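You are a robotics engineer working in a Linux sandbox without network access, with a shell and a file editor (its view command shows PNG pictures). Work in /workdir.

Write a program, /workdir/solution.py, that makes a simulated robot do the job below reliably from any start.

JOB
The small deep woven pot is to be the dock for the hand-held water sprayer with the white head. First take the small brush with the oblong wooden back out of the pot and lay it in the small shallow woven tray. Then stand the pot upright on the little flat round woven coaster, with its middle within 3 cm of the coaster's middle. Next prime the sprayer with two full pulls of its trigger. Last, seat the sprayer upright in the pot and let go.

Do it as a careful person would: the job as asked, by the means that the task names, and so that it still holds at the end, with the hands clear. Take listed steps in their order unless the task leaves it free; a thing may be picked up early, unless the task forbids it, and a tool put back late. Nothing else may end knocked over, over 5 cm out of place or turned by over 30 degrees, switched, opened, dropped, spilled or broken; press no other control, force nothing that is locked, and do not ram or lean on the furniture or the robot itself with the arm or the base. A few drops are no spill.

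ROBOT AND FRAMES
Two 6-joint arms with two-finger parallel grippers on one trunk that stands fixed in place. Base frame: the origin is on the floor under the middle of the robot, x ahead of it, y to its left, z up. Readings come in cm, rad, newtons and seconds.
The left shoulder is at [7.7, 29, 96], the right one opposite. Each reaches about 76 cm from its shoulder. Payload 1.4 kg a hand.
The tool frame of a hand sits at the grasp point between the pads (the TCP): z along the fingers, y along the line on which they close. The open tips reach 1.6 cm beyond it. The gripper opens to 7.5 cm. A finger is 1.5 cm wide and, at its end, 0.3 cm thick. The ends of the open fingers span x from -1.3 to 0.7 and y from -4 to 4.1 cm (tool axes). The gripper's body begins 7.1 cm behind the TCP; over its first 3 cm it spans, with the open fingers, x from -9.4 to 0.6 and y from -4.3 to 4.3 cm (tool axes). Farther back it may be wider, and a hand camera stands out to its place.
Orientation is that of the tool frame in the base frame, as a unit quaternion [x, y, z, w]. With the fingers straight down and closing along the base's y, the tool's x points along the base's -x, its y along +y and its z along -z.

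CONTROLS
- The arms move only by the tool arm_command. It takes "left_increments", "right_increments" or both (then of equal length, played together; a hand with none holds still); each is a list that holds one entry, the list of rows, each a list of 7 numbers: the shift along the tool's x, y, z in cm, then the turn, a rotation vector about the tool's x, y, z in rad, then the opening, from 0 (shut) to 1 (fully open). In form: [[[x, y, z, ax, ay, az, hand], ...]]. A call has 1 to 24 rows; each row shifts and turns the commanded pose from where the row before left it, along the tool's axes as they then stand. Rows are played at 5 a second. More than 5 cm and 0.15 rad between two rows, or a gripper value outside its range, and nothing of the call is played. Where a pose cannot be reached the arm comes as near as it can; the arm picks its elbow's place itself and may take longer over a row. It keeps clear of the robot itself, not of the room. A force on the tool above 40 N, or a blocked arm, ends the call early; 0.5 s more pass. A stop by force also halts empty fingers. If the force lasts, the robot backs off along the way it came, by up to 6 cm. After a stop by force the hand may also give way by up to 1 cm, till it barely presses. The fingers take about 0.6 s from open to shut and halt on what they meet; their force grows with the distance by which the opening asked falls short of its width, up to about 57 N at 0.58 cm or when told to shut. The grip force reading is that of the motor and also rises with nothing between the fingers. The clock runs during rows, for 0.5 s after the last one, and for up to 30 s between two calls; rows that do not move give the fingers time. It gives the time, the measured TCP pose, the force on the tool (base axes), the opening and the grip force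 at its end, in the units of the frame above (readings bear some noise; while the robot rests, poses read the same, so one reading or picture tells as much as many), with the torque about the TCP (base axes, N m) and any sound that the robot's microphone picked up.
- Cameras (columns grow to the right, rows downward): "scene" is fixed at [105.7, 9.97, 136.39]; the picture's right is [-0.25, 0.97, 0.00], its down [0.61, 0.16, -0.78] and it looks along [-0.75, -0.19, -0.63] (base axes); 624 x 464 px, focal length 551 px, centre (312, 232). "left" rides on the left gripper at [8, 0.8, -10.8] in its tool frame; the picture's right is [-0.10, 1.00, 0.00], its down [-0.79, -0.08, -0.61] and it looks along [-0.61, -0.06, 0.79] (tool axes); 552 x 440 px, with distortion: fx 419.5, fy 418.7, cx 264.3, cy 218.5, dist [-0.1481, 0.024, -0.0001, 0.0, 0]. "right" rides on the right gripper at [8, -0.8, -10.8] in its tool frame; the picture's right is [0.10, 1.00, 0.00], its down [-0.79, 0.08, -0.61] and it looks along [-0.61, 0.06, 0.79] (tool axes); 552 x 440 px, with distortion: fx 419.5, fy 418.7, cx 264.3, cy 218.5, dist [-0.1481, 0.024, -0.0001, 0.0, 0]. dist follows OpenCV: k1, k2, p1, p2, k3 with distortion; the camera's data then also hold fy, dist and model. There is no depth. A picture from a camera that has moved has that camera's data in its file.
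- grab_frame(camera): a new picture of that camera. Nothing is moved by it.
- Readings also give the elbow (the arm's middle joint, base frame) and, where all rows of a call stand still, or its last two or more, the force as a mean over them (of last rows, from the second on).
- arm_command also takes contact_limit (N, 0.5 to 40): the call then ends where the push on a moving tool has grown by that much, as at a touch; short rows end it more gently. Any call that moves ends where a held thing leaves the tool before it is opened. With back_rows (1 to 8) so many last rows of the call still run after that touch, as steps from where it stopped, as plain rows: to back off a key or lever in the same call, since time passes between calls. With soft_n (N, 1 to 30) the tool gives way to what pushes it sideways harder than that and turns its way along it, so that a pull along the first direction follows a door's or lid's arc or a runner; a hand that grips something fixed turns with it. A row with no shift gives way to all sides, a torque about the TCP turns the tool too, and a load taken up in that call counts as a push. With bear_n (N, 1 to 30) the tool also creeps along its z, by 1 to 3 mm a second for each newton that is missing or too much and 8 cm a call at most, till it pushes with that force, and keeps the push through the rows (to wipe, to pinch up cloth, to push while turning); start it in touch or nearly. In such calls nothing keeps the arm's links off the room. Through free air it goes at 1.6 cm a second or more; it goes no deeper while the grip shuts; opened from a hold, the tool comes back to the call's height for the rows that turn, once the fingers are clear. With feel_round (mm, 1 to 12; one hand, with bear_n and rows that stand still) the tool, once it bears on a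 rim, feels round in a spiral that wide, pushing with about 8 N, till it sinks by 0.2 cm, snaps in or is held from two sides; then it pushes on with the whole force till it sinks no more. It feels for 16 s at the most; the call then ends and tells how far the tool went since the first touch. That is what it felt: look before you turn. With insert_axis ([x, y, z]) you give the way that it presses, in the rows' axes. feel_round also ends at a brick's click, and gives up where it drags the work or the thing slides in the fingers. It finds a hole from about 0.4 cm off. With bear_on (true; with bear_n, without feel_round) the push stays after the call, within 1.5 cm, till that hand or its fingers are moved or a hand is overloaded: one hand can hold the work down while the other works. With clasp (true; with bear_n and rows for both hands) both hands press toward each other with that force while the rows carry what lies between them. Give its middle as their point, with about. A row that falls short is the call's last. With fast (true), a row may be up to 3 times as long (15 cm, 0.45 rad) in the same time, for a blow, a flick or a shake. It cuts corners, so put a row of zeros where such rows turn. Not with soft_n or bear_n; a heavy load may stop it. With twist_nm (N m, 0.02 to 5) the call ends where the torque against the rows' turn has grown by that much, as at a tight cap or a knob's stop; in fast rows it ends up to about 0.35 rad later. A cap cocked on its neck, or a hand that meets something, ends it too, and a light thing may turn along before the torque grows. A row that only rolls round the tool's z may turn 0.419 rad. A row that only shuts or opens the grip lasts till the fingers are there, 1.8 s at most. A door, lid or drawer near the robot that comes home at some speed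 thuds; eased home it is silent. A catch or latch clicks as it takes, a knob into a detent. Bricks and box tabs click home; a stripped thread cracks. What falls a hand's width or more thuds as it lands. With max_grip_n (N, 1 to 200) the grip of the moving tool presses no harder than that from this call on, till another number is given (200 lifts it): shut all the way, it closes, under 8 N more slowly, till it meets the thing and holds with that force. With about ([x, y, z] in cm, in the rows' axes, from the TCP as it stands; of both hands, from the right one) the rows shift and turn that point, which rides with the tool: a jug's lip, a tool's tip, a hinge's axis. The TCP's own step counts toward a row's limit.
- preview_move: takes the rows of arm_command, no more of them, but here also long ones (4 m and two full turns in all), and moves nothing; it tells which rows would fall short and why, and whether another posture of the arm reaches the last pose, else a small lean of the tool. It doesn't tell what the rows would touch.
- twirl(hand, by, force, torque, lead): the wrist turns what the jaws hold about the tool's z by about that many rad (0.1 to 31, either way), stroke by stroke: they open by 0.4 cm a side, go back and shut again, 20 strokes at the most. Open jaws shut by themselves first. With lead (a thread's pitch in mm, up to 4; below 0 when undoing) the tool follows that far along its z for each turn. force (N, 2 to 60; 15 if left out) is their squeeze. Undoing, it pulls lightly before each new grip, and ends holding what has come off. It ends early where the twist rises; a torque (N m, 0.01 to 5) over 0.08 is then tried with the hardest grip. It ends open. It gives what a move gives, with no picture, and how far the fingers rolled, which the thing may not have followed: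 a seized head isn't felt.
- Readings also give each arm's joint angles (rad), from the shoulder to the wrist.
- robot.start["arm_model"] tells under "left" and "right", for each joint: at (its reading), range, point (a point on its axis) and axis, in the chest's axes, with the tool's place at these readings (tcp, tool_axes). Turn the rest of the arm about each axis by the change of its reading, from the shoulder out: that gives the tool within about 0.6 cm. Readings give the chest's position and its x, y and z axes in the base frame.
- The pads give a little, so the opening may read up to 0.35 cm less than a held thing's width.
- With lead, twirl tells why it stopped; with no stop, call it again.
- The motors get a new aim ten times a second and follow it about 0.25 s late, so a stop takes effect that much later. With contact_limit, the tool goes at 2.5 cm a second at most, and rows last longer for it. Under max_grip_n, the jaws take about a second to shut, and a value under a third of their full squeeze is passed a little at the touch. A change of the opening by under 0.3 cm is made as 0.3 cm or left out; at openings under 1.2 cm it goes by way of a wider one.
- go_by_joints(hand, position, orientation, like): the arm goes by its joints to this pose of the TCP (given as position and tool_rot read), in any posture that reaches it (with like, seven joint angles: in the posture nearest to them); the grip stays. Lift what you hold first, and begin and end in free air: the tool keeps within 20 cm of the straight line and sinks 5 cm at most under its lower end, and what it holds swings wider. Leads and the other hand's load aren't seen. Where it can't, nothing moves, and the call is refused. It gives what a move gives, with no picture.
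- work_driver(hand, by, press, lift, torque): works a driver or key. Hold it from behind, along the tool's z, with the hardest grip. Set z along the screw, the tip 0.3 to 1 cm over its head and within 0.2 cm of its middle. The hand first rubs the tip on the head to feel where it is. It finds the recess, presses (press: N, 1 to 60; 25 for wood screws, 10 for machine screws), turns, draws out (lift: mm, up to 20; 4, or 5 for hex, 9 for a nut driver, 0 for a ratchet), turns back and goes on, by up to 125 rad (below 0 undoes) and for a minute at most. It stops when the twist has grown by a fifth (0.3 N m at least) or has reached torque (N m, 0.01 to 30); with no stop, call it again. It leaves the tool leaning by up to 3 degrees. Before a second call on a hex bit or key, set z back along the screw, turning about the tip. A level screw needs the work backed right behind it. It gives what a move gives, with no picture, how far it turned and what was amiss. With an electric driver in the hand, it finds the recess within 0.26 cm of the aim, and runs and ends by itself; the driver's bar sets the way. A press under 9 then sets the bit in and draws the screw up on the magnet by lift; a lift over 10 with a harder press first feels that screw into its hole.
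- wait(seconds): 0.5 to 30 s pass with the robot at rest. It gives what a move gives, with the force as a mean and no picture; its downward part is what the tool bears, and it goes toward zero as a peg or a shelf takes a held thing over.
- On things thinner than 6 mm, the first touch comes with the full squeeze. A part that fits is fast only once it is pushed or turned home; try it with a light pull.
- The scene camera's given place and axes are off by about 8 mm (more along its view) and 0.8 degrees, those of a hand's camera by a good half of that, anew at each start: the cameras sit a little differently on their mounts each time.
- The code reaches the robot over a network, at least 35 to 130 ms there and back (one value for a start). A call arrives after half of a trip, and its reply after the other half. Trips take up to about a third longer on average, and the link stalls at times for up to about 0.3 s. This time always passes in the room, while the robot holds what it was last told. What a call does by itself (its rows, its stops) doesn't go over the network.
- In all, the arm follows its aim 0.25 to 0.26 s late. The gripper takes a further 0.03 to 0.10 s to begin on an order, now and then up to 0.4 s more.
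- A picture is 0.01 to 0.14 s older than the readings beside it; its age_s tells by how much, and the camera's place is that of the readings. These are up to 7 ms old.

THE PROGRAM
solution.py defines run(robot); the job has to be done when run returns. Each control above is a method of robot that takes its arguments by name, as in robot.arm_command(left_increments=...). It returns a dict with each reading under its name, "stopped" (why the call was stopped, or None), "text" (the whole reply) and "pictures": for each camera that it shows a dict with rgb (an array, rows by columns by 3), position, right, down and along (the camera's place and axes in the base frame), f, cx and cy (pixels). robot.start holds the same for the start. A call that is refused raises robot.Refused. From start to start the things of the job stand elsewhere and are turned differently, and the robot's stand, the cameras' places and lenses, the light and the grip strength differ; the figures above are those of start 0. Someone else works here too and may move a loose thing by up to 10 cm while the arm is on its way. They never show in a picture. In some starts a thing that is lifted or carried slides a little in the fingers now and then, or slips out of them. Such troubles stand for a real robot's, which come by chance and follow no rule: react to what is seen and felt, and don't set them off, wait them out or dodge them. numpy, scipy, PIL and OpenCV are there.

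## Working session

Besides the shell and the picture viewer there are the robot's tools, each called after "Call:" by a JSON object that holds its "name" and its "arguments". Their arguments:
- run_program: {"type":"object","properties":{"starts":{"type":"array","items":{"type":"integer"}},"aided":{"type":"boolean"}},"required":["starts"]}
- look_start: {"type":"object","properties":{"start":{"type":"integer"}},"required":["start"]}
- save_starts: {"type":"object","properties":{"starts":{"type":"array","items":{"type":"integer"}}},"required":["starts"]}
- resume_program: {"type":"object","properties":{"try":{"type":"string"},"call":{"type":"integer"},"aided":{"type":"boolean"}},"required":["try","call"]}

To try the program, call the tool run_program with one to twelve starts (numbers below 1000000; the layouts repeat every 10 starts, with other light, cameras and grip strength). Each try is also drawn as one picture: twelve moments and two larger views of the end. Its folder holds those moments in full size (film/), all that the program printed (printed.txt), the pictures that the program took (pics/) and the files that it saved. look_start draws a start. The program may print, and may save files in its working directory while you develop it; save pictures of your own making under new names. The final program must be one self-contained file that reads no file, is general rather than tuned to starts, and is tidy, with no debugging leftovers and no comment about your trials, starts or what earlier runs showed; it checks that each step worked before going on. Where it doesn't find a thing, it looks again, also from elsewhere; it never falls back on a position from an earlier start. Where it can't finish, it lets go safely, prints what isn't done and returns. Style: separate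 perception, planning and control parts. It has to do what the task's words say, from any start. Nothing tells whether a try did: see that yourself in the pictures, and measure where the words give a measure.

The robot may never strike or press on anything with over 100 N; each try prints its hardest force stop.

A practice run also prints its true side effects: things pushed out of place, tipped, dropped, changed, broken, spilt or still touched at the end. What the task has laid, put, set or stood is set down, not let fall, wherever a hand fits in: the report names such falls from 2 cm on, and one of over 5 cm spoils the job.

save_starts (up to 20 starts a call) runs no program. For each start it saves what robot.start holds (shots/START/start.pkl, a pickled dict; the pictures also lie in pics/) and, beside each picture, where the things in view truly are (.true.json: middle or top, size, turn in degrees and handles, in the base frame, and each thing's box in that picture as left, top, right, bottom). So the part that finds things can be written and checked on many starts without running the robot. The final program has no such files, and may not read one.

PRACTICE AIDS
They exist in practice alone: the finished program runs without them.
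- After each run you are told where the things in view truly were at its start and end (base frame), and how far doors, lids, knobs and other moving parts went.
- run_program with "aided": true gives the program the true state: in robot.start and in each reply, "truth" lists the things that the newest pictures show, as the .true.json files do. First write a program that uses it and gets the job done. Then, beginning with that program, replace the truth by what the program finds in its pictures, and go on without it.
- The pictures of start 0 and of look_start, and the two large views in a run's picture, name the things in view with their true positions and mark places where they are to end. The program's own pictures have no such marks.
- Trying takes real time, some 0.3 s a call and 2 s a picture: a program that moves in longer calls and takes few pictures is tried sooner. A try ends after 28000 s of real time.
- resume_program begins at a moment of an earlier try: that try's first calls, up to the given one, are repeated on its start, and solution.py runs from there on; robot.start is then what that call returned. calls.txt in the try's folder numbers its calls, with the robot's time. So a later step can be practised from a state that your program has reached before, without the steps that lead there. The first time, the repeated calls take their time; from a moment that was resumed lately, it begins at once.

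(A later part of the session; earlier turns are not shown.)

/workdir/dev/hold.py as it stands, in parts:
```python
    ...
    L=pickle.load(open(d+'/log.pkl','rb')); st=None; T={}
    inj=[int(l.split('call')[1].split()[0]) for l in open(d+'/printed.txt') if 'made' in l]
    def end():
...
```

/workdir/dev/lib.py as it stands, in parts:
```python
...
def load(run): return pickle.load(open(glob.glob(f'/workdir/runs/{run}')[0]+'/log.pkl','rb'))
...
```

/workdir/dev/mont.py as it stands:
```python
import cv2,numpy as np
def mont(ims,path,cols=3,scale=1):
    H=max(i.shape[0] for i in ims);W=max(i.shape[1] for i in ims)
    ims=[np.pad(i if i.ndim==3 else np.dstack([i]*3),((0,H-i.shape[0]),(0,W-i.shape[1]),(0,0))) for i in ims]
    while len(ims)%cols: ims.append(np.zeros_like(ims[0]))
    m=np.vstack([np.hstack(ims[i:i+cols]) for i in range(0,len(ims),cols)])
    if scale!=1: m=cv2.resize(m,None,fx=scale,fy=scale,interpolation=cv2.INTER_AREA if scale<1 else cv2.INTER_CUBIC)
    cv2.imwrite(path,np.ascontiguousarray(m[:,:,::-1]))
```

```bash
cd /workdir/dev; cat src/e_kin.py src/f_plan.py; cat devtail.py
```

```text
# ======================================================================================
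# Planning
# ======================================================================================

class Kinematics:
    """Closed-form model of one arm, measured off the robot's own arm model.

    A posture holds the arm's bearing, its shoulder, elbow and wrist angles, and the hand's
    swing and roll.
    """

    # Balls (x, y, z, radius) in the tool frame that enclose a finger, and the hand behind it.
    FINGER = ((0, 0.1, 1.2, 0.45), (-0.1, 0.3, -0.7, 0.6), (-1.5, 0.3, -0.7, 0.6), (-0.2, 0.6, -2.8, 0.8),
              (-1.7, 0.6, -2.8, 0.8), (-3.2, 0.6, -2.8, 0.8), (-0.7, 1.0, -5.2, 1.4), (-4.5, 1.0, -5.2, 1.4))
    HAND = np.array([(x, y, -8.8, 2.6) for x in (-1.0, -4.4, -7.6) for y in (-4.4, 0, 4.4)]
                    + [(-4.4, 0, z, 3.6) for z in (-12.5, -16, -19.5)]
                    + [(1.5, 0, -12.3, 1.5), (5.0, 0, -12.1, 1.5), (8.7, 0.7, -11.8, 1.4), (8.7, -0.7, -11.8, 1.4)])

    def __init__(self, model, chest):
        joints = [i for i, axis in enumerate(model["axis"]) if np.any(axis)]
        at, ranges, point, axis = (np.array(model[key])[joints] for key in ("at", "range", "point", "axis"))
        ahead = np.cross(axis[1], UP)
        wrist = point[5] + axis[5] * ((point[4] - point[5]) @ axis[5])
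        chain = np.array([complex(p[2], (p - point[0]) @ ahead) for p in (*point[1:4], wrist)])
        self.base = np.array([*point[0][:2], 0]) + chest
        self.shoulder, self.links = chain[0], np.abs(np.diff(chain))
        self.wrist = np.array(model["tool_axes"]) @ (wrist - model["tcp"])
        self.straight = at[2] - np.diff(np.angle(np.diff(chain)))[0]
        half = np.diff(ranges)[:, 0] / 2
        self.limits = np.array([(-1.6, 1.6), ranges[1], (self.straight, ranges[2, 1]), ranges[3],
                                (-half[4], half[4]), (-half[5], half[5])])

    def bearing(self, place):
        return np.arctan2(place[..., 1, 3] - self.base[1], place[..., 0, 3] - self.base[0])

    def joints(self, posture):
        """Shoulder, elbow and the two wrist points."""
        slopes = np.cumsum(posture[..., 1:4], -1) - (0, self.straight, 0)
        chain = np.cumsum(self.links * np.exp(1j * slopes), -1)
        chain = self.shoulder + np.concatenate([0 * chain[..., :1], chain], -1)
        bearing = posture[..., :1]
        return self.base + np.stack([chain.imag * np.cos(bearing), chain.imag * np.sin(bearing), chain.real], -1)

    def tool(self, posture):
        rotation = (turn("z", posture[..., 0]) @ turn("y", posture[..., 1:4].sum(-1))
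                    @ turn("x", posture[..., 4]) @ turn("z", posture[..., 5]))
        return pose(self.joints(posture)[..., 3, :] - rotation @ self.wrist, rotation)

    def posture(self, tool):
        """The posture for a tool pose, and its slack: about how many cm are left to any limit."""
        wrist = apply(tool, self.wrist[None])[..., 0, :] - self.base
        bearing = np.arctan2(wrist[..., 1], wrist[..., 0])
        m = turn("z", -bearing) @ tool[..., :3, :3]
        slope = wrapped(np.arctan2(m[..., 0, 2], m[..., 2, 2]) - 2) + 2
        upper, fore, last = self.links
        span = (wrist[..., 2] + 1j * np.hypot(wrist[..., 0], wrist[..., 1])
                - self.shoulder - last * np.exp(1j * slope))
        bend = np.arccos(np.clip((np.abs(span) ** 2 - upper ** 2 - fore ** 2) / (2 * upper * fore), -1, 1))
        lean = np.angle(span) - np.angle(upper + fore * np.exp(1j * bend))
        posture = np.stack([bearing, lean, bend + self.straight, slope - lean - bend - self.straight,
                            -np.arcsin(np.clip(m[..., 1, 2], -1, 1)), np.arctan2(m[..., 1, 0], m[..., 1, 1])], -1)
        room = 15 * np.minimum(posture - self.limits[:, 0], self.limits[:, 1] - posture)
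        return posture, np.minimum(room.min(-1), upper + fore - np.abs(span))

    def balls(self, posture, opening):
        """Centres and radii of balls that enclose fingers, hand and arm, in this order."""
        fingers = [(x, side * (opening / 2 + y), z, radius) for side in (-1, 1) for x, y, z, radius in self.FINGER]
        hand = np.vstack([fingers, self.HAND])
        joints = self.joints(posture)
        shares = np.array([0, 0.25, 0.5, 0.75])[:, None, None]
        arm = joints[..., None, :3, :] * (1 - shares) + joints[..., None, 1:, :] * shares
        arm = arm.reshape(posture.shape[:-1] + (12, 3))
        return (np.concatenate([apply(self.tool(posture), hand[:, :3]), arm], -2),
                np.concatenate([hand[:, 3], np.full(12, 4.2)]))


def aimed(azimuth, tilt):
    """Orientation of a tool with a level closing axis; the tilt counts from straight down."""
    return turn("z", azimuth) @ turn("y", -tilt) @ np.diag([-1.0, 1.0, -1.0])


# How a thing is taken, in the thing's frame: the tool as it comes, and once the thing has settled
# between the pads; the way out; the opening to come with; the openings that tell of a good hold;
# how awkward the grip is; the force that the fingers are limited to.
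Grip = namedtuple("Grip", "tool held way opening widths cost force", defaults=[200])


def way_out(tool, upward):
    way = upward * UP - tool[:3, 2]
    return way / np.linalg.norm(way)


def brush_grips():
    """Across the wooden back, with the wedge of the fingers about upright."""
    for azimuth, tilt, lean in itertools.product((0, 180), range(-50, 71, 10), range(-24, 25, 8)):
        held = pose(2.5 * UP, aimed(azimuth * DEG, tilt * DEG))
        tool = pose(2.5 * UP, turn("x", lean * DEG) @ held[:3, :3])
        yield Grip(tool, held, way_out(tool, 1.2), 6.0, (2.6, 4.4), (lean / 10) ** 2 + ((tilt - 26) / 15) ** 2)


def pot_grips():
    """A pinch of the wall, with one finger inside."""
    for azimuth, side, tilt in itertools.product(range(0, 360, 15), (-1, 1), (25, 35, 45, 53, 60)):
        tool = pose(rotation=turn("z", azimuth * DEG)) @ pose((0.4, side * 5.8, 4.9), aimed(0, tilt * DEG))
        yield Grip(tool, tool, way_out(tool, 0.5), 4.4, (THINNEST, 1.8), ((tilt - 35) / 15) ** 2)


def sprayer_grips():
    """Low on the collar, clear of the trigger; the tail of the head is above the fingers or between them."""
    for azimuth, tilt in itertools.product(range(-80, 81, 10), (50, 62, 75, 82, 90)):
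        if tilt >= 82 or abs(azimuth) <= 10:
            way = -np.array([np.cos(azimuth * DEG), np.sin(azimuth * DEG), 0])
            tool = pose(14.85 * UP + 0.35 * way, aimed(azimuth * DEG, tilt * DEG))
            opening = 6.5 if abs(azimuth) <= 40 else 4.9
            yield Grip(tool, tool, way, opening, (2.9, 4.1), (azimuth / 25) ** 2 + ((tilt - 88) / 12) ** 2, 25)


def trigger_grips():
    """From the side: one finger behind the collar, the other before the trigger."""
    for side, tilt in itertools.product((-1, 1), (78, 84, 90)):
        tool = pose((1.4, -0.4 * side, 14.95), aimed(side * np.pi / 2, tilt * DEG))
        yield Grip(tool, tool, np.array([0, -side, 0]), FULL_OPENING, (3.8, 6.5), ((tilt - 88) / 8) ** 2, 30)


GRIPS = {"brush": list(brush_grips()), "pot": list(pot_grips()), "sprayer": list(sprayer_grips()),
         "trigger": list(trigger_grips())}
STAND_OFF = 9.0
Choice = namedtuple("Choice", "cost hand grip")


class Planner:
    """Chooses hands, grips and ways by reach and by the room left to everything else."""

    HALF_WIDTH = 54                             # of the space that the arms keep to
    MIDDLE = np.array([50.0, 0.0, TABLE_Z])     # of the space that both hands reach
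    TRUNK = (17.5, 87.3)                        # front and top of the plate on which the arms stand
    OVER_TABLE = 4.8                            # so that a load which slides in the fingers drags on nothing

    def __init__(self, world):
        self.world = world
        self.tried = []         # (hand, tool pose) of the grips that did not work out, and of views

    # ---- room and reach ----

    def room(self, hand, postures, opening, taken=None, other_posture=None):
        """Least distance from the arm to anything.

        The fingers may meet a thing that is to be taken, and come close to what that rests on.
        """
        world, other = self.world, other_hand(hand)
        centres, radii = world.balls(hand, postures, opening)
        is_finger = np.arange(len(radii)) < 2 * len(Kinematics.FINGER)
        room = np.minimum(centres[..., 2] - TABLE_Z + 2.5 * is_finger, self.HALF_WIDTH - np.abs(centres[..., 1]))
        room = np.minimum(room, (centres[..., ::2] - self.TRUNK).max(-1))
        # Things that are not part of the job may stand to either side of those that are.
        sides = [world.place(name)[1, 3] for name in world.standing()] + [-26, 26]
        inside = np.minimum(centres[..., 1] - min(sides), max(sides) - centres[..., 1]) + 14
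        room = np.minimum(room, np.maximum(inside, centres[..., 2] - TABLE_Z - 11))
        for name in world.standing():
            distance = clearance(centres, name, world.place(name)) - radii
            if name == taken:
                distance = distance + 99 * is_finger
            elif name in RESTS_ON.get(taken, ()):
                distance = np.where(is_finger, 2 * distance + 1.5, distance)
            room = np.minimum(room, distance + radii)
        posture = world.posture[other] if other_posture is None else other_posture
        for centre, radius in list(zip(*world.balls(other, posture, FULL_OPENING)))[::2]:
            room = np.minimum(room, np.linalg.norm(centres - centre, axis=-1) - radius - 3)
        return (room - radii).min(-1)

    def posture(self, hand, tools):
        return self.world.arms[hand].posture(self.world.as_read(hand, tools))

    def cost(self, hand, tools, opening, taken):
        """How bad each set of tool poses (the last axis) is, with the other hand at rest."""
        postures, slack = self.posture(hand, tools)
        cost, reached = np.full(slack.shape[:-1], np.inf), slack.min(-1) > 0
        if reached.any():
            rest = self.posture(other_hand(hand), self.rest(other_hand(hand), self.MIDDLE))[0]
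            room = self.room(hand, postures[reached], opening, taken, rest).min(-1)
            cost[reached] = (1.5 * (2.5 - slack[reached].min(-1)).clip(0) ** 2 + (3.5 - room).clip(0) ** 2
                             + 0.4 * (postures[reached][..., 4:] ** 2).sum(-1).mean(-1) + np.where(room > 0, 0, np.inf))
        return cost

    # ---- grips and goals ----

    def rest(self, hand, watched):
        """A pose out of the other hand's way, with this point in its camera's view."""
        base = self.world.arms[hand].base
        position = np.array([base[0] + 24, 1.15 * base[1], TABLE_Z + 25])
        ahead = (watched - position)[:2]
        tilt = np.arctan2(np.linalg.norm(ahead) + 12, position[2] + 6 - watched[2]) - 26 * DEG
        azimuth = np.arctan2(ahead[1], ahead[0])
        return pose(position, aimed(np.clip(azimuth, -60 * DEG, 60 * DEG), np.clip(tilt, 10 * DEG, 45 * DEG)))

    def overhead(self, spot):
        """The hand and the pose with which a camera looks down on a spot, each time from elsewhere."""
        options = []
        for hand in HANDS:
            azimuths = self.world.arms[hand].bearing(pose(spot)) + DEG * np.array([-35, 0, 35])
            azimuths, tilts, distances = box(azimuths, DEG * np.arange(-20, 41, 10), (25, 29)).T
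            spots_seen = apply(self.world.lens(hand), distances[:, None] * (0, -0.18, 1))
            tools = pose(spot, aimed(azimuths, tilts)) @ pose(-spots_seen)
            costs = self.cost(hand, tools[:, None], FULL_OPENING, None) + 6 * tilts + self.worn(hand, tools)
            options.append((costs.min(), hand, tools[np.argmin(costs)]))
        cost, hand, tool = min(options, key=lambda option: option[0])
        if np.isinf(cost):
            raise Setback("no camera can look down on that spot")
        self.tried.append((hand, tool))
        return hand, tool

    def worn(self, hand, tools):
        """The cost of poses for being like those that were tried before."""
        return sum(4 * np.exp(-(way_length(tool, tools, 12) / 6) ** 2) for h, tool in self.tried if h == hand)

    def reach_cost(self, hand, name, place, grips, lift):
        """The cost of coming to each grip on a thing at each of these places, and of lifting it."""
        tools = place[..., None, :, :] @ np.array([grip.tool for grip in grips])
        ways = (place[..., None, :3, :3] @ np.array([grip.way for grip in grips])[..., None])[..., 0]
        keys = [shifted(tools, distance * ways) for distance in (0, 2, 4.5, STAND_OFF)] + [shifted(tools, lift * UP)]
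        return self.cost(hand, np.stack(keys, -3), grips[0].opening, name)

    def choices(self, name, grips, lift=0.0):
        """All ways to grip a thing where it is, best first; grips like those that failed come later."""
        place, result = self.world.place(name), []
        tools = place @ np.array([grip.tool for grip in grips])
        for hand in HANDS:
            costs = self.reach_cost(hand, name, place, grips, lift) + [grip.cost for grip in grips]
            costs += self.worn(hand, tools)
            result += [Choice(cost, hand, grip) for cost, grip in zip(costs, grips) if np.isfinite(cost)]
        return sorted(result, key=lambda choice: choice.cost)

    def goals(self, name, base):
        """Poses in which a thing may be put down on a base, and their costs."""
        middle = self.world.place(base)[:3, 3] + FLOOR * UP
        offsets = np.vstack([(0, 0, 0), lathe(*[(r, 0) for r in {"pot": (0.8, 1.6)}.get(name, (0.6,))], sides=8)])
        turns = np.arange(-150, 151, 10) * DEG
        places = pose((middle + offsets)[:, None], turn("z", yaw_of(self.world.place(name)) + turns))
        return places.reshape(-1, 4, 4), (2.5 * (offsets ** 2).sum(1)[:, None] + 0.6 * turns ** 2).ravel()

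    def parking(self, name):
        """Poses in which a thing stands free on the table, handy for what comes next, and their costs."""
        world = self.world
        spots = self.MIDDLE + box(np.arange(-12, 13, 4), np.arange(-20, 21, 4), (0,))
        room = np.min([clearance(spots, other, world.place(other), solid=True) for other in world.standing()], axis=0)
        places = pose(spots[room > 10][:, None], turn("z", np.arange(0, 360, 30) * DEG)).reshape(-1, 4, 4)
        costs = 0.15 * gap(places, pose(self.MIDDLE))
        if name == "sprayer":
            priming = [self.reach_cost(hand, name, places, GRIPS["trigger"], 0).min(-1) for hand in HANDS]
            costs += np.min(priming, axis=0).clip(0, 20)
        return places, costs

    def best_goal(self, hand, name, grip, goals):
        places, costs = goals
        costs = costs + self.reach_cost(hand, name, places, [grip._replace(tool=grip.held)], self.lift(name))[:, 0]
        return costs.min(initial=np.inf), places[np.argmin(costs)] if len(costs) else None

    def lift(self, name):
        return POT_HEIGHT + 2 if "pot" in RESTS_ON[name] else self.OVER_TABLE

    def transfer(self, name, goals):
        """The hand and grip with which a thing is best taken to one of these goals, if there are any."""
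        best = None
        for choice in self.choices(name, GRIPS[name], self.lift(name)):
            if best is None or choice.cost < best.cost:
                cost = choice.cost + self.best_goal(choice.hand, name, choice.grip, goals)[0]
                if cost < (best.cost if best else np.inf):
                    best = choice._replace(cost=cost)
        return best

    # ---- ways ----

    def transit(self, hand, tool):
        """Tool poses that take an empty hand to a pose by its joints, clear of everything."""
        world, arm = self.world, self.world.arms[hand]

        def detours(end):
            back = -np.array([np.cos(arm.bearing(end)), np.sin(arm.bearing(end)), 0])
            shifts = np.array([up * UP + inward * back for up, inward in ((8, 0), (16, 5), (5, 10), (14, 18))])
            postures = self.posture(hand, shifted(end, shifts))[0].clip(*(arm.limits + (0.1, -0.1)).T)
            return [[]] + [[posture] for posture in postures]

        start, goal, best = world.posture[hand], self.posture(hand, tool)[0], (np.inf,)
        middles = ([], [self.posture(hand, self.rest(hand, self.MIDDLE))[0]])
        for middle, leave, arrive in itertools.product(middles, detours(world.tool(hand)), detours(tool)):
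            knots = np.array([start, *leave, *middle, *arrive, goal])
            way = np.r_[0, np.cumsum(np.linalg.norm(np.diff(knots, axis=0) * (45, 45, 30, 20, 15, 10), axis=1))]
            if way[-1] / 100 < best[0]:
                samples = np.linspace(0, way[-1], int(way[-1] / 2.5) + 2)
                postures = np.stack([np.interp(samples, way, column) for column in knots.T], -1)
                room = self.room(hand, postures, FULL_OPENING)
                wanted = np.minimum(room[0] + 0.15 * samples, room[-1] + 0.15 * samples[::-1]).clip(None, 5)
                lack = (wanted - room).max()
                best = min(best, (way[-1] / 100 + lack, lack, postures), key=lambda option: option[0])
        if best[1] > 3.5:
            raise Setback("there is no free way for the arm")
        return list(arm.tool(best[2][1:]) @ world.hand_error(hand, best[2][1:]))

    def heights(self, name, places):
        """How far each pose of a load on its way has to be raised to clear the table and all things."""
        lifts = np.arange(-8, 26, 0.5)
        points = apply(places, POINTS[name][::3] if len(POINTS[name]) > 60 else POINTS[name])
        points = points + lifts[:, None, None, None] * UP
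        free = points[..., 2].min(-1) > TABLE_Z + self.OVER_TABLE - 0.3
        for other in self.world.standing():
            room = clearance(points, other, self.world.place(other), solid=True).min(-1)
            ends = room[lifts == 0][0, [0, -1]]
            free &= room > min([2.2, *ends[ends > 0.7] - 0.2])
        return lifts[len(lifts) - np.argmin(np.vstack([free[::-1], 0 * free[:1]]), axis=0).clip(1)]

    def carry(self, hand, goal):
        """Tool poses that take the load straight up, and then over and down to just above a goal."""
        world, name = self.world, self.world.held[hand]
        start, end = world.tool(hand), goal @ inv(world.place(name)) @ world.tool(hand)
        shares = np.linspace(0, 1, int(way_length(start, end, 8) / 1.5) + 6)[:, None]
        across = np.cross(UP, (end - start)[:3, 3])
        rotations = start[:3, :3] @ rotation_of(shares * vector_of(start[:3, :3].T @ end[:3, :3]))
        best = (np.inf, None)
        for bow in (0, -0.2, 0.2, -0.45, 0.45, -0.8, 0.8):
            if 2 * abs(bow) + 0.3 * (max(start[2, 3], end[2, 3]) - TABLE_Z) > best[0]:
                break
            spots = start[:3, 3] + shares * (end - start)[:3, 3] + bow * 2 * shares * (1 - shares) * across
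            needed = spots[:, 2] + self.heights(name, pose(spots, rotations) @ inv(end) @ goal)
            for extra, steep in itertools.product((0, 4, 10), (True, False)):
                heights = needed + extra * (4 * shares * (1 - shares))[:, 0] ** 0.5
                heights = np.maximum.accumulate(heights[::-1])[::-1] if steep else heights
                spots[:, 2] = (heights - 1.5 * np.linalg.norm(spots[:, None, :2] - spots[:, :2], axis=-1)).max(1)
                postures, slack = self.posture(hand, pose(spots, rotations))
                room = self.room(hand, postures, world.opening[hand]).min()
                cost = (0.3 * (spots[:, 2].max() - TABLE_Z) + 2 * abs(bow) + (not steep)
                        + max(0, 3 - room) ** 2 + max(0, 1 - slack.min()) ** 2)
                if room > 0 and slack.min() > -1.5 and cost < best[0]:
                    best = (cost, list(pose(spots, rotations)))
        if best[1] is None:
            raise Setback(f"there is no free way for the {name}")
        return best[1]


# ---- development only ----
import pickle as _pk, time as _tm, traceback as _tb
_N={'small bristle brush':'brush','small woven tray':'tray','woven pot':'pot','woven coaster':'coaster','water sprayer':'sprayer'}
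class _Rec:
    def __init__(s,robot): s._r=robot; s.start=robot.start; s.Refused=robot.Refused; s.log=[('start',{},s._pack(robot.start))]
    def _pack(s,r):
        r=dict(r); r['pictures']={c:{**p,'rgb':cv2.imencode('.png',np.ascontiguousarray(p['rgb']))[1]} for c,p in (r.get('pictures') or {}).items()}; return r
    def __getattr__(s,n):
        def f(**k):
            _hook(s.job,n,k)
            try: r=getattr(s._r,n)(**k)
            except s.Refused as e: s.log.append((n,k,{'refused':str(e)})); raise
            s.log.append((n,k,s._pack(r))); return r
        return f
def run(robot):
    rec=_Rec(robot)
    rec.job=Job(rec)
    try: rec.job.run()
    except Exception: _tb.print_exc()
    finally: _pk.dump(rec.log,open('log.pkl','wb'))

_MODE="@MODE@"
_S={}
def _hook(job,n,k):
    w=job.world
    if 'rng' not in _S:
        _S['rng']=r=np.random.default_rng(int(abs(w.read['left'][0,3]*977+w.read['right'][1,3]*7919)*100))
        _S['slip']={m:int(r.integers(0,{'brush':6,'pot':5,'sprayer':6}[m])) for m in ('brush','pot','sprayer') if m in _MODE}
        _S['move']={i:(m,r.uniform(4,10),r.uniform(0,6.28)) for i,m in zip((int(r.integers(2,30)),int(r.integers(2,30)),int(r.integers(35,60)),int(r.integers(70,110))),(str(r.choice(['pot','tray'])),'tray',str(r.choice(['pot','coaster'])),str(r.choice(['sprayer','sprayer','pot']))))} if 'move' in _MODE else {}
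        _S['i']=0
    r=_S['rng']; _S['i']+=1
    if n!='arm_command': return
    for i in [i for i in _S['move'] if i<=_S['i']]:
        m,d,a=_S['move'].pop(i)
        if m in w.standing() and not job.exits and not any(gap(w.tool(h),w.place(m))<18 for h in HANDS):
            for o in [m]+[o for o in w.standing() if w.base_of(o)==m or o==w.base_of(m)]: w.anchor[o]=shifted(w.anchor[o],(d*np.cos(a),d*np.sin(a),0))
            print('[belief of',m,'shifted',round(d),'at call',_S['i'],']')
    for h in list(job.hands.widths):
        m=w.held[h]; rows=k.get(h+'_increments',[[]])[0]
        if m in _S['slip'] and len(rows)>3 and 'max_grip_n' not in k:
            _S['slip'][m]-=1
            if _S['slip'][m]<0:
                del _S['slip'][m]; j=int(r.integers(0,len(rows)-1))
                for row in rows[j:j+4]: row[6]=(w.opening[h]+.55)/7.5
                print('[made',m,'slip at call',_S['i'],']')
```

```bash
cd /workdir/dev; cat rp.py; python rp.py 028_start277 -v -r 14,62 2>&1 | tail -90
```

```text
"""replay a logged run:  rp.py RUN [-v] [-r lo,hi] [-p call,call,...] [-f (follow the log even if the code differs)]"""
import sys,os,glob
run_=sys.argv[1]
if '-n' not in sys.argv:
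    d=f'/tmp/src_{run_}'; os.makedirs(d,exist_ok=True); open(d+'/a.py','w').write(open(f'/workdir/runs/{run_}/solution.py').read().split('# ---- development only')[0]); os.environ['SRC']=d
from lib import *
import inspect
V='-v' in sys.argv
PICS=[int(x) for x in sys.argv[sys.argv.index('-p')+1].split(',')] if '-p' in sys.argv else []
LO,HI=[int(x) for x in sys.argv[sys.argv.index('-r')+1].split(',')] if '-r' in sys.argv else (0,max(PICS)+3 if PICS else 9999)
L=load(run_); ZOOM=[sys.argv[sys.argv.index('-m')+1]] if '-m' in sys.argv else None
_t=open(f'/workdir/runs/{run_}/solution.py').read()
if '_MODE=' in _t: exec(_t[_t.index('_MODE='):])
class End(BaseException): pass
class R:
    class Refused(Exception): pass
    def __init__(s): s.start=unpack(L[0][2]); s.i=0; s.T=truth_poses(s.start.get('truth',[])); s.calls=[0,0,0]
    def __getattr__(s,n):
        def f(**k):
            if '_hook' in globals(): _hook(job,n,k)
            s.i+=1
            if s.i>=len(L) or s.i>HI: raise End
            if L[s.i][0]!=n or (n=='grab_frame' and k!=L[s.i][1]): print('DIVERGED at',s.i,n,L[s.i][0]); raise End
            r=L[s.i][2]; s.calls.append(s.i)
            if 'refused' in r: raise s.Refused(r['refused'])
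            s.T.update(truth_poses(r.get('truth') or []))
            if n=='arm_command' and V and s.i>=LO:
                h='left' if 'left_increments' in k else 'right'; rows=np.array(L[s.i][1][h+'_increments'][0]); p=job.world.read[h]
                for row in rows: p=p@nudge(row[:6])
                e=(tcp(r,h)-p)[:3,3]; ang=np.linalg.norm(vector_of(tcp(r,h)[:3,:3]@p[:3,:3].T))/DEG
                fn=[f.function for f in inspect.stack(0)[2:9] if f.function not in ('follow','advance','send','<lambda>','run','<genexpr>','<module>')][:2]
                print(f"{s.i:3d} {h[0]} {'/'.join(fn[::-1])} n{len(rows)} at{np.round(r[h+'_position'],1)} m{np.round(e,1)} {ang:.0f}d o{r[h+'_opening']:.2f} F{np.round(r[h+'_ft_force']).astype(int)}",r['stopped'] or '','REACH' if 'out of reach' in r['text'] else '',r.get('heard',''))
            return unpack(r)
        return f
import copy; STATES={}
rob=R(); job=Job(rob); ims=[]
_study=Eyes.study
def study(self,pics):
    if '-s' in sys.argv: STATES[rob.i]=({k:copy.deepcopy(v) for k,v in self.world.__dict__.items() if k not in ('arms','parts')},dict(rob.T))
    w=self.world; TR.clear(); before={n:w.place(n) for n in w.anchor}; seen=_study(self,pics); o=''
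    for p,i in zip(pics,rob.calls[-len(pics):]):
        o+=f' {i}{p.camera[0]}: '+', '.join(trtext(t) for t in TR if t['pic'] is p)
        if i in PICS:
            im=p.rgb.astype(np.uint8)
            for t in TR:
                if t['pic'] is p:
                    draw(im,p,SHAPES[t['name']],t['pre'],(255,0,0),1)
                    if t['match']: draw(im,p,SHAPES[t['name']],t['place'],(0,255,0) if t['ok'] else (255,0,255),1)
            if '-m' in sys.argv:
                E=inv(w.eye(p)); draw(im,p,[Part('x',q.points) for q in SHAPES['sprayer'][4:]],E@w.place('sprayer'),(0,255,255),1)
                for h in HANDS:
                    if np.linalg.norm((w.tool(h)-w.place('sprayer'))[:2,3])<12: draw(im,p,[Part('x',finger(sd,w.opening[h],True)) for sd in (-1,1)],E@w.tool(h),(255,255,0),1)
                if p.camera!=ZOOM[0]: 
                    c=p.project(apply(E@w.place('sprayer'),np.array([[0,0,16.]])))[0].astype(int); x0,y0=max(0,c[0]-92),max(0,c[1]-73); im=cv2.resize(im[y0:y0+146,x0:x0+184],None,fx=3,fy=3,interpolation=cv2.INTER_CUBIC)
            cv2.putText(im,f'{i} {p.camera}',(5,18),0,.6,(255,255,0),2); ims.append(im)
    o+=' ||'
    for n in SHAPES:
        if seen[n] and n in rob.T: e=err(w,n,rob.T); o+=f" {n[:3]}{'*'*(n in w.held.values())}({e[0]:.1f},{e[1]:.1f}"+(f',{e[2]:.0f}d' if n in YAW_PERIOD else '')+(f',t{e[3]:.0f}' if abs(e[3])>2.5 else '')+')'
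        if n in before and gap(before[n],w.place(n))>1.5 and rob.i: o+=f' JUMP {n[:3]} {gap(before[n],w.place(n)):.1f}'
    if '-t' in sys.argv:
        for p in pics:
            h=p.camera
            if h in HANDS:
                for n in ('sprayer','pot','brush'):
                    if n in w.anchor and h in seen[n] and np.linalg.norm((w.place(n)-w.tool(h))[:2,3])<12:
                        t=inv(w.place(n))@w.tool(h); z=t[:3,2]; o+=f'\n        {h} in {n}: {np.round(t[:3,3],1)} az {np.arctan2(z[1],z[0])/DEG:.0f} tilt {np.arccos(-z[2])/DEG:.0f} roll {np.arcsin(t[2,1])/DEG:.0f}'
    if rob.i>=LO and (V or 'JUMP' in o): print('   ',o)
    return seen
Eyes.study=study
try: job.run()
except End: pass
if ims: mont(ims,'../view/a.png',3)
if '-s' in sys.argv: pickle.dump(STATES,open(f'/tmp/state_{run_}.pkl','wb'))
 14 r pick/set_opening n2 at[52.1 -2.8 75.7] m[0.1 0.1 0. ] 0d o3.52 F[-4 -2  0]   
 15 r pick/take_weight n4 at[51.7 -3.  77.6] m[-0.6 -0.4 -1.9] 1d o3.52 F[ 2  0 -4]   
 16 r pick/settle n4 at[52.4 -2.8 84. ] m[ 0.3 -0.   0.4] 1d o0.00 F[ 0 -1 -1] stopped in row 4 (right hand): the held thing left the tool; the commanded pose is now the measured one  
Trying to lay the brush in the tray: the brush has slipped
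 17 r leave/set_opening n4 at[52.4 -2.8 84. ] m[-0.  0.  0.] 0d o5.96 F[ 1  0 -1]   
 18 r release/leave n7 at[52.2 -2.9 85.5] m[-0.2 -0.2 -1.2] 1d o5.96 F[ 0  1 -2]   
 19 r release/leave n7 at[52.3 -3.3 88.8] m[-0.1  0.2  0.2] 0d o5.96 F[7 3 1]   
 20 r release/leave n6 at[52.4 -4.4 91.4] m[ 0.2 -0.   0.4] 1d o5.96 F[6 3 1]   
 21 r release/leave n5 at[52.2 -4.9 92.6] m[0.1 0.1 1. ] 1d o5.96 F[-2  0 -1]   
 22 r look_down_on/go n21 at[45.5 -7.3 86.1] m[-0.2 -0.3 -0.6] 1d o5.96 F[ 5  3 -1]   
     23s: tra 59/0.98, pot 30/1.00, coa 60/1.00, bru 21/0.72, bru 29/0.71, bru 29/0.69, bru 32/0.89, bru 40/0.85, bru 15/0.83, bru 45/0.90, bru 41/0.87, bru 41/0.87, bru 41/0.89, bru 16/0.94, bru 23/0.70, bru 23/0.68, bru 23/1.00, bru 35/1.00 24l: tra 39/0.81, pot 50/0.83, coa 18/0.82, spr XX 31/0.23, spr XX 27/0.21, bru XX 10/1.00, bru XX 9/1.00, bru XX 8/1.00, bru XX 11/0.73, bru XX 12/1.00, bru XX 0/0.00, bru XX 8/0.53, bru XX 8/0.53, bru XX 8/0.53, bru XX 0/0.00, bru XX 11/1.00, bru XX 8/0.67 25r: pot 39/0.93, coa 27/1.00, bru 21/0.95, bru XX 21/0.41, bru XX 21/0.41, bru 43/0.93, bru 47/0.98, bru 24/0.96, bru 30/1.00, bru 29/0.81, bru 27/0.75, bru 29/0.76, bru XX 0/0.00, bru XX 0/0.00, bru 21/0.72, bru 21/0.95, bru 44/0.92 || tra(-0.5,0.3) pot(-0.4,-0.2) coa(-0.2,0.4) bru(-2.7,-0.5,-17d,t-59) JUMP bru 4.2
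 26 r reach/go n12 at[48.2  0.2 86.6] m[0.2 0.2 0.8] 1d o5.96 F[2 1 1]   
 27 r reach/set_opening n2 at[48.2  0.2 86.6] m[-0.  0.  0.] 0d o5.96 F[1 1 2]   
     28s: tra 60/1.00, pot 51/1.00, coa 60/1.00, bru 41/1.00, spr 90/0.90 29r: pot 32/1.00, coa 34/1.00, bru 35/1.00 || tra(-0.5,0.3) pot(-0.5,-0.0) coa(-0.2,0.5) bru(-2.4,-0.3,-14d,t-59) spr(-0.0,0.8,2d)
 30 r reach/settle n7 at[48.8 -0.4 82.3] m[-0.1 -0.   0.1] 1d o5.96 F[2 2 1]   
     31r: pot 29/1.00, coa 17/1.00, bru 44/1.00 || pot(-0.4,0.1) coa(-0.2,0.5) bru(-2.2,-0.0,-12d,t-59)
 32 r reach/settle n5 at[49.4 -0.4 80.4] m[-0.3 -0.   0.1] 0d o5.96 F[-3 -2  1]   
     33r: pot 29/1.00, bru 48/1.00 || pot(-0.5,0.2) bru(-2.1,0.1,-12d,t-59)
 34 r reach/settle n4 at[49.4 -0.5 80.1] m[0.2 0.3 0.5] 1d o5.96 F[1 2 2]   
 35 r reach/settle n9 at[49.4 -0.5 79.8] m[-0.1  1.   3.7] 2d o5.96 F[ 3  4 14]   
 36 r reach/settle n8 at[49.4 -0.6 79.6] m[0.  0.7 3. ] 2d o5.96 F[-8 -2 23]   
 37 r reach/settle n7 at[49.4 -0.6 79.2] m[0.  0.7 2.7] 2d o5.98 F[-5  1 31]   
Trying to lay the brush in the tray: the fingers do not get round the brush
 38 r let_go/leave n7 at[48.   0.8 78.7] m[-1.2  0.4 -3.5] 2d o6.03 F[-7  3 17]   
 39 r let_go/leave n11 at[49.8 -1.2 78.8] m[ 0.5 -1.9 -5.6] 4d o5.96 F[-5 -2  2]   
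 40 r let_go/leave n10 at[50.   0.3 84.4] m[ 0.8 -0.7 -0.9] 2d o5.96 F[-3 -2  1]   
     41s: tra 59/0.98, pot XX 36/0.88, coa 60/1.00, bru XX 0/0.00, spr 49/0.83, pot 44/1.00, bru XX 22/0.58, bru XX 25/0.51, bru XX 25/0.51, bru 42/0.86, bru 50/0.98, bru 23/0.92, bru 28/0.90, bru 31/0.94, bru 32/0.89, bru 31/0.84, bru XX 0/0.00, bru XX 0/0.00, bru 22/0.61, bru 24/1.00, bru 49/1.00 || tra(-0.5,0.5) pot(-0.6,0.3) JUMP pot 3.7 coa(-0.2,0.6) bru(-2.5,-0.5,-13d,t-43) JUMP bru 4.0 spr(-0.1,0.9,2d)
 42 r reach/go n18 at[51.5 -2.  85.9] m[-0.5  0.3 -1.2] 2d o5.96 F[5 4 0]   
 43 r reach/set_opening n2 at[51.5 -2.  85.9] m[-0. -0.  0.] 0d o5.96 F[5 3 1]   
     44s: tra 59/0.98, pot 48/0.98, coa 60/1.00, bru 21/1.00, spr 90/0.83 45r: pot 28/1.00, coa 42/1.00, bru 30/1.00 || tra(-0.5,0.4) pot(-0.5,0.2) coa(-0.2,0.5) bru(-2.4,-0.6,-11d,t-44) spr(-0.1,0.8,1d)
 46 r reach/settle n2 at[51.9 -3.  83.5] m[ 0.2 -0.1  0.2] 1d o5.96 F[ 6  6 -1]   
     47r: pot 27/0.96, coa 46/1.00, bru 34/1.00 || pot(-0.5,0.3) coa(-0.3,0.5) bru(-2.3,-0.5,-11d,t-44)
 48 r reach/settle n3 at[52.3 -3.4 81.2] m[0.3 0.4 1.4] 1d o5.96 F[-3 -1  1]   
     49r: pot 24/0.96, coa 36/0.97, bru 49/1.00 || pot(-0.5,0.3) coa(-0.3,0.5) bru(-2.2,-0.2,-11d,t-44)
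 50 r reach/settle n1 at[52.6 -2.9 80.8] m[-0.  -0.2 -0.1] 0d o5.96 F[1 1 1]   
 51 r reach/settle n6 at[53.8 -3.7 78.9] m[1.2 0.8 1.9] 4d o5.94 F[ 0 -1  6]   
 52 r reach/settle n4 at[52.  -4.4 76.2] m[-0.3 -0.6 -1.1] 1d o5.94 F[2 0 2]   
 53 r reach/settle n5 at[52.6 -4.3 76.8] m[-1.2 -0.8 -2.3] 4d o5.94 F[ 2  1 -1]   
 54 r pick/set_opening n2 at[52.6 -4.2 76.9] m[-0.  0.  0.] 0d o3.32 F[1 0 0]   
 55 r pick/take_weight n3 at[52.2 -4.4 78.8] m[-0.2 -0.1 -0.6] 1d o3.32 F[ 3  2 -5]   
 56 r pick/settle n4 at[52.6 -4.2 84.8] m[-0.   0.   0.1] 0d o3.32 F[ 2  2 -3]   
 57 r move/put n5 at[50.6 -8.  84.2] m[-0.1  0.3  0.3] 1d o3.32 F[ 6  3 -2]   
 58 r move/put n5 at[ 48.5 -12.8  83.8] m[ 0. -0.  0.] 0d o3.32 F[ 5  3 -2]   
 59 r move/put n5 at[ 46.6 -16.4  80.2] m[-0.1  0.2 -0.2] 0d o3.32 F[ 7  0 -3]   
 60 r move/put n5 at[ 44.5 -21.3  79.4] m[ 0.4 -0.   0.6] 1d o3.32 F[-2  0  2]   
 61 r move/put n2 at[ 43.6 -23.   79.2] m[-0.2  0.  -0.7] 1d o3.32 F[ 4  0 -3]   
```

```bash
cd /workdir/dev; python rp.py 028_start277 -p 23,25,29,31,33,49 2>&1 | tail -5; ls ../runs/028_start277/ ../runs/028_start277/pics | head -60
```

```text
Trying to lay the brush in the tray: the brush has slipped
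     23s: tra 59/0.98, pot 30/1.00, coa 60/1.00, bru 21/0.72, bru 29/0.71, bru 29/0.69, bru 32/0.89, bru 40/0.85, bru 15/0.83, bru 45/0.90, bru 41/0.87, bru 41/0.87, bru 41/0.89, bru 16/0.94, bru 23/0.70, bru 23/0.68, bru 23/1.00, bru 35/1.00 24l: tra 39/0.81, pot 50/0.83, coa 18/0.82, spr XX 31/0.23, spr XX 27/0.21, bru XX 10/1.00, bru XX 9/1.00, bru XX 8/1.00, bru XX 11/0.73, bru XX 12/1.00, bru XX 0/0.00, bru XX 8/0.53, bru XX 8/0.53, bru XX 8/0.53, bru XX 0/0.00, bru XX 11/1.00, bru XX 8/0.67 25r: pot 39/0.93, coa 27/1.00, bru 21/0.95, bru XX 21/0.41, bru XX 21/0.41, bru 43/0.93, bru 47/0.98, bru 24/0.96, bru 30/1.00, bru 29/0.81, bru 27/0.75, bru 29/0.76, bru XX 0/0.00, bru XX 0/0.00, bru 21/0.72, bru 21/0.95, bru 44/0.92 || tra(-0.5,0.3) pot(-0.4,-0.2) coa(-0.2,0.4) bru(-2.7,-0.5,-17d,t-59) JUMP bru 4.2
Trying to lay the brush in the tray: the fingers do not get round the brush
     41s: tra 59/0.98, pot XX 36/0.88, coa 60/1.00, bru XX 0/0.00, spr 49/0.83, pot 44/1.00, bru XX 22/0.58, bru XX 25/0.51, bru XX 25/0.51, bru 42/0.86, bru 50/0.98, bru 23/0.92, bru 28/0.90, bru 31/0.94, bru 32/0.89, bru 31/0.84, bru XX 0/0.00, bru XX 0/0.00, bru 22/0.61, bru 24/1.00, bru 49/1.00 || tra(-0.5,0.5) pot(-0.6,0.3) JUMP pot 3.7 coa(-0.2,0.6) bru(-2.5,-0.5,-13d,t-43) JUMP bru 4.0 spr(-0.1,0.9,2d)
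../runs/028_start277/:
calls.txt
film
film.png
log.pkl
pics
printed.txt
solution.py

../runs/028_start277/pics:
000_left.json
000_left.png
000_right.json
000_right.png
000_scene.json
000_scene.png
001_scene.json
001_scene.png
009_scene.json
009_scene.png
010_right.json
010_right.png
012_right.json
012_right.png
014_right.json
014_right.png
029_scene.json
029_scene.png
030_left.json
030_left.png
031_right.json
031_right.png
035_scene.json
035_scene.png
036_right.json
036_right.png
038_right.json
038_right.png
041_right.json
041_right.png
051_scene.json
051_scene.png
055_scene.json
055_scene.png
056_right.json
056_right.png
058_right.json
058_right.png
060_right.json
060_right.png
076_scene.json
076_scene.png
077_right.json
077_right.png
078_left.json
078_left.png
094_right.json
094_right.png
095_scene.json
095_scene.png
```

View /workdir/view/a.png

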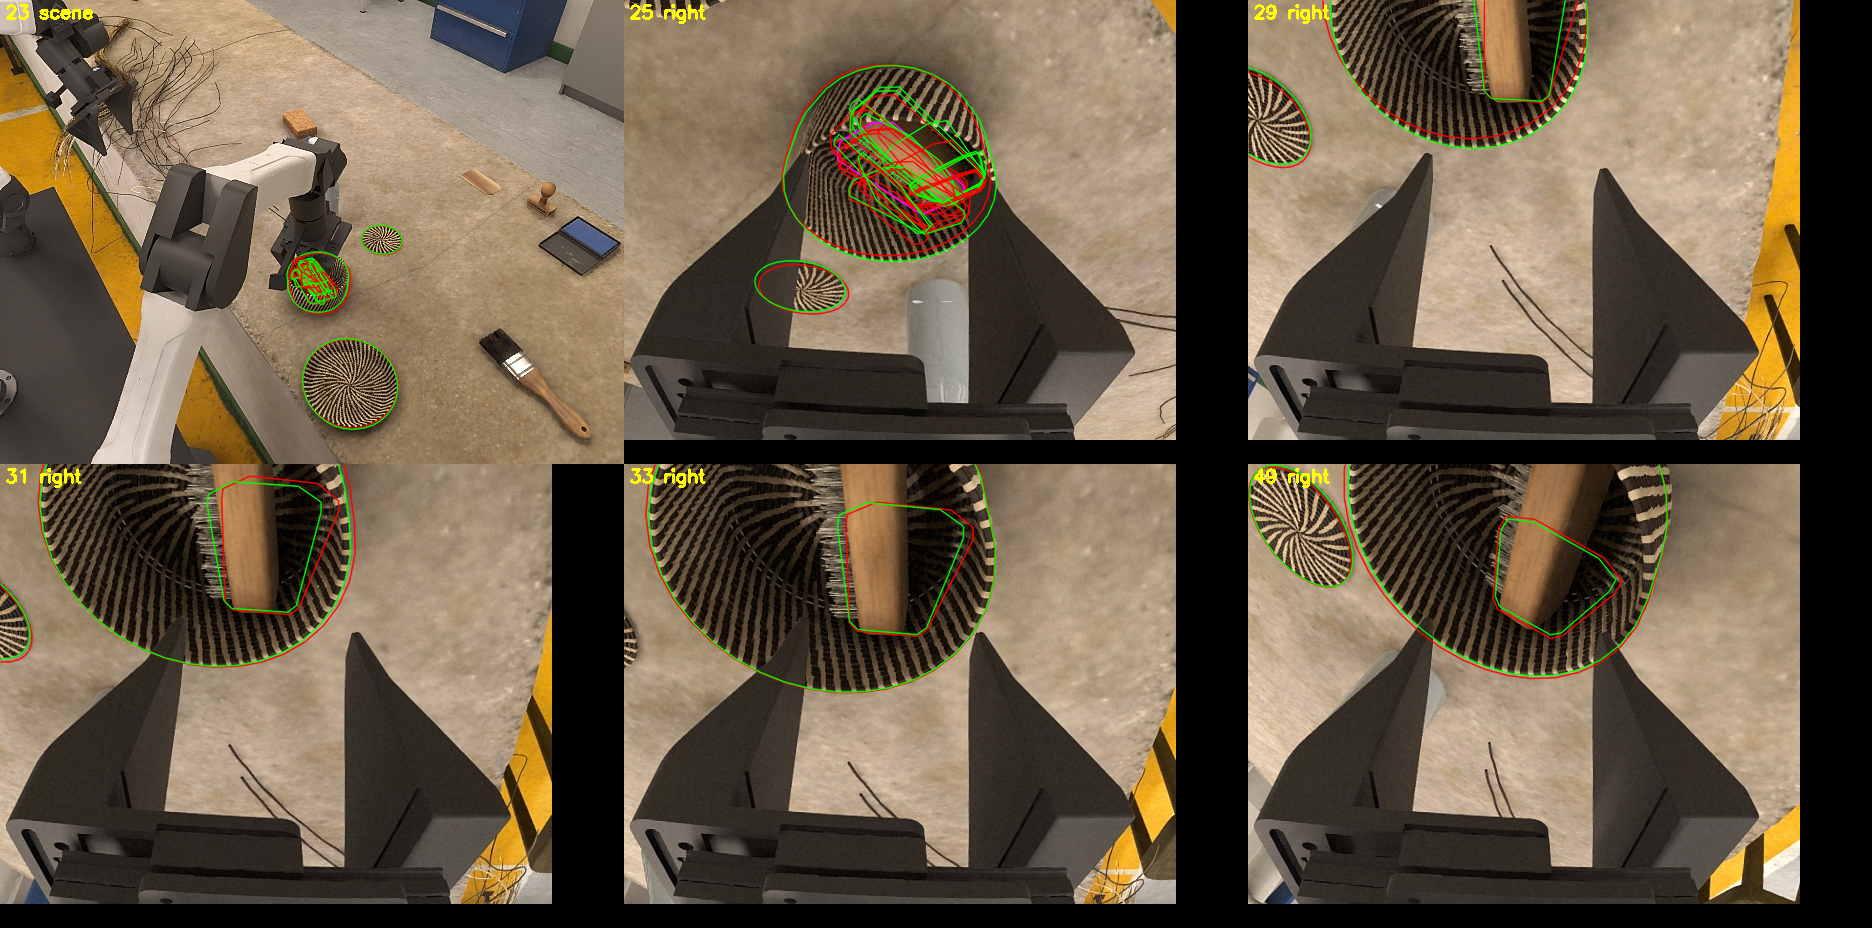

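```bash
cd /workdir/dev; cat lib.py; cat hz.py; cat cr.py; ls ../runs | sed 's/_start.*//' | sort | uniq -c | tr '\n' ' '
```

```text
import glob,pickle,json,sys,os,time
for _f in sorted(glob.glob(os.environ.get('SRC','/workdir/dev/src')+'/*.py')): exec(compile(open(_f).read(),_f,'exec'))
from mont import mont
np.set_printoptions(precision=2,suppress=True,linewidth=200)
NAMES={'small bristle brush':'brush','small woven tray':'tray','woven pot':'pot','woven coaster':'coaster','water sprayer':'sprayer'}
YAW_PERIOD={'brush':np.pi,'sprayer':2*np.pi}
def truth_poses(T):
    o={}
    for t in T:
        if t['name'] in NAMES and 'centre' in t:
            n=NAMES[t['name']]; y=t['yaw']*DEG+(np.pi if n=='sprayer' else 0)
            o[n]=pose([*t['centre'][:2],t['foot_top_z'][0]],turn('z',y)@turn('y',t.get('tilt',0)*DEG))
    return o
def draw(im,pic,parts,place,col=(0,255,0),k=2):
    for p in parts:
        if p.cue:
            h=cv2.convexHull(np.round(((pic.project(apply(place,p.points))+.5)*k-.5)*16).astype(np.int32))
            cv2.polylines(im,[h],True,col,1,cv2.LINE_AA,4)
def big(pic,k=2): return cv2.resize(pic.rgb.astype(np.uint8),None,fx=k,fy=k,interpolation=cv2.INTER_CUBIC)
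def tcp(r,h): return pose(r[h+'_position'],Rotation.from_quat(r[h+'_tool_rot']).as_matrix())
def shot(s): return pickle.load(open(f'/workdir/shots/{s}/start.pkl','rb'))
def shot_truth(s): return truth_poses(json.load(open(f'/workdir/shots/{s}/pics/000_scene.true.json'))['things'])
def unpack(r):
    r=dict(r); r['pictures']={c:{**p,'rgb':cv2.imdecode(p['rgb'],1)} for c,p in r['pictures'].items()}; return r
def load(run): return pickle.load(open(glob.glob(f'/workdir/runs/{run}')[0]+'/log.pkl','rb'))
def err(w,n,T):
    e=(w.place(n)-T[n])[:2,3]; ye=wrapped(yaw_of(w.place(n))-yaw_of(T[n]),YAW_PERIOD.get(n,1e-9))/DEG
    return np.r_[e,ye,(lean_of(w.place(n))-lean_of(T[n]))/DEG]
LAST={}
fit0=Sighting.fit
def _fit2(self,place,cov):
    m=fit0(self,place,cov); LAST.update(match=m,pre=place,place=self.stepped(place,np.linalg.solve(inv(4*cov)+m.matrix,m.vector)) if m else None,sighting=self); return m
Sighting.fit=_fit2
TR=[]
track0=Eyes.track
def _track(self,pic,n):
    LAST.clear(); r=track0(self,pic,n)
    if LAST: TR.append(dict(LAST,name=n,cam=pic.camera,ok=r,pic=pic))
    return r
Eyes.track=_track
def trtext(t): m=t['match']; return f"{t['name'][:3]}{'' if t['ok'] else ' XX'} {m.count if m else 0}/{m.share if m else 0:.2f}"
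"""hazards from the truth of aided runs: hz.py GLOB"""
from lib import *
for d in sorted(glob.glob(f'/workdir/runs/{sys.argv[1]}*')):
    L=pickle.load(open(d+'/log.pkl','rb')); last={}; rel={}; out=[]; held=None
    for i,(n,k,r) in enumerate(L):
        if 'refused' in r: out.append(f'{i} refused '+r['refused'][:100]); continue
        if 'left_position' not in r: continue
        if r.get('stopped'): out.append(f'{i} '+r['stopped'][:70])
        was=held; held=None
        for h in HANDS:
            if r[h+'_finger_force']>20 and .1<r[h+'_opening']<4.3:
                held=(h,'pot' if r[h+'_opening']<1.9 else 'sprayer' if r[h+'_position'][2]>85 and not (was and was[1]=='brush') else 'brush'); held=was if was and was[0]==h else held
        for t in r.get('truth') or []:
            if t['name'] not in NAMES or 'centre' not in t: continue
            nm=NAMES[t['name']]; c=np.array(t['centre'],float); tl=t.get('tilt',0)
            dist=min(np.linalg.norm(tcp(r,h)[:3,3]-c) for h in HANDS)
            if held and held[1]==nm:
                h=held[0]; x=(inv(tcp(r,h))@[*c,1])[:3]
                if nm in rel and (np.linalg.norm(x-rel[nm][0])>.7 or abs(tl-rel[nm][1])>6): out.append(f"{i} {nm} in hand {np.round(x-rel[nm][0],1)} tilt {rel[nm][1]}->{tl} o{r[h+'_opening']} foot {t['foot_top_z'][0]}")
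                rel[nm]=(x,tl)
            else:
                if nm in last and (np.linalg.norm(c-last[nm][0])>1 or abs(tl-last[nm][1])>6): out.append(f"{i} {nm} {'(was held) '*(nm in rel)}moved {np.round(c-last[nm][0],1)} since {last[nm][2]} tilt {last[nm][1]}->{tl} yaw {last[nm][3]}->{t['yaw']} hand {dist:.0f}")
                rel.pop(nm,None)
            last[nm]=(c,tl,i,t['yaw'])
    print(os.path.basename(d),len(L),'calls',*['\n   '+o for o in out[:12]])
"""creep while putting down: cr.py thing GLOB..."""
from lib import *
nm=sys.argv[1]; base={'pot':'coaster','sprayer':'pot','brush':'tray'}[nm]
for g in sys.argv[2:]:
  for d in sorted(glob.glob(f'/workdir/runs/{g}*')):
    if not os.path.exists(d+'/log.pkl'): continue
    L=pickle.load(open(d+'/log.pkl','rb')); T={}; seq=[]; done=False
    for i,(n,k,r) in enumerate(L):
        T.update(truth_poses(r.get('truth') or []))
        if n=='grab_frame': seq=[]; continue
        if n!='arm_command' or nm not in T or base not in T or 'left_position' not in r: continue
        h='left' if 'left_increments' in k else 'right'; rows=np.array(k[h+'_increments'][0])
        sh=np.array([7.7,29 if h=='left' else -29]); u=T[base][:2,3]-sh; D=np.linalg.norm(u); u/=D
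        o=(T[nm]-T[base])[:2,3]
        if np.linalg.norm(o)<4 and np.linalg.norm(np.array(r[h+'_position'])[:2]-T[nm][:2,3])<9:
            if rows[-1,6]>0:
                if len(seq)>2: print(os.path.basename(d)[:3],d[-3:],f'D{D:.0f}',' '.join(seq),f'=> {o@u:.1f},{u[0]*o[1]-u[1]*o[0]:.1f}'); break
            else: seq.append(f'{o@u:.1f}/{T[nm][2,3]-72.38:.1f}')
      1 002       4 003       1 006      10 007       4 008       4 009       8 010      12 011      10 012       3 013      10 014       1 015      12 016      10 017      10 018       1 019      12 020      12 021      12 022      10 023      12 024       2 025       1 026       1 027      10 028 
```

```bash
cd /workdir/dev; grep -l "brush has slipped\|missed the brush\|round the brush" ../runs/*/printed.txt | sed 's/..\/runs\///;s/\/printed.txt//' | while read r; do python - "$r" <<'E'
import sys,pickle,os
r=sys.argv[1]
p=f'/workdir/runs/{r}/log.pkl'
if os.path.exists(p):
    L=pickle.load(open(p,'rb')); a='truth' in L[0][2]
    out=[];last=None
    if a:
        for i,(n,k,x) in enumerate(L):
            if n=='grab_frame' and k['camera']=='left' and i>12 and i<80:
                for t in x.get('truth') or []:
                    if t['name']=='small bristle brush' and 'centre' in t: 
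                        s=(t.get('tilt',0)); 
                        if s!=last: out.append((i,s))
                        last=s
    print(r,'aided' if a else '',out[:4])
E
done 2>&1 | tail -60; ls *.py
```

```text
011_start123 aided [(25, 0), (68, 1)]
011_start125 aided [(26, 78), (50, 77)]
012_start131 aided [(31, 16), (50, 6), (71, 0)]
012_start132 aided [(28, 38), (47, 11)]
012_start133 aided [(28, 90), (47, 89), (78, 90)]
012_start134 aided [(22, 1), (27, 0), (36, 3)]
012_start135 aided [(26, 0), (69, 2)]
012_start136 aided [(29, 90), (49, 91), (54, 90), (62, 89)]
012_start137 aided [(27, 90), (47, 91), (67, 90)]
012_start138 aided [(27, 90)]
012_start139 aided [(28, 0), (47, 1)]
012_start140 aided [(31, 0), (49, 1)]
013_start135 aided [(25, 90), (46, 91), (57, 90)]
013_start136 aided [(27, 180)]
013_start140 aided [(23, 4), (34, 0), (52, 3)]
014_start141 aided [(28, 0), (53, 4), (73, 0)]
014_start144 aided [(27, 77), (43, 90)]
016_start152 aided [(27, 0), (49, 1)]
016_start161 aided [(31, 0), (56, 1), (76, 0)]
020_start188 aided [(27, 0), (51, 1), (72, 0)]
028_start263 aided [(24, 90)]
028_start277 aided [(24, 90), (64, 91)]
an.py
arm.py
cr.py
devtail.py
ed.py
ev.py
explib.py
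fb.py
fin.py
fr.py
fr2.py
fs.py
he1.py
he2.py
he3.py
he4.py
hold.py
hz.py
kin.py
ld.py
ld2.py
ld3.py
lib.py
mont.py
mv.py
pnp.py
pr.py
pv.py
q1.py
rect.py
rp.py
sl.py
solution_023.py
t1.py
t10.py
t2.py
t3.py
t4.py
t5.py
t6.py
t7.py
t8.py
t9.py
```

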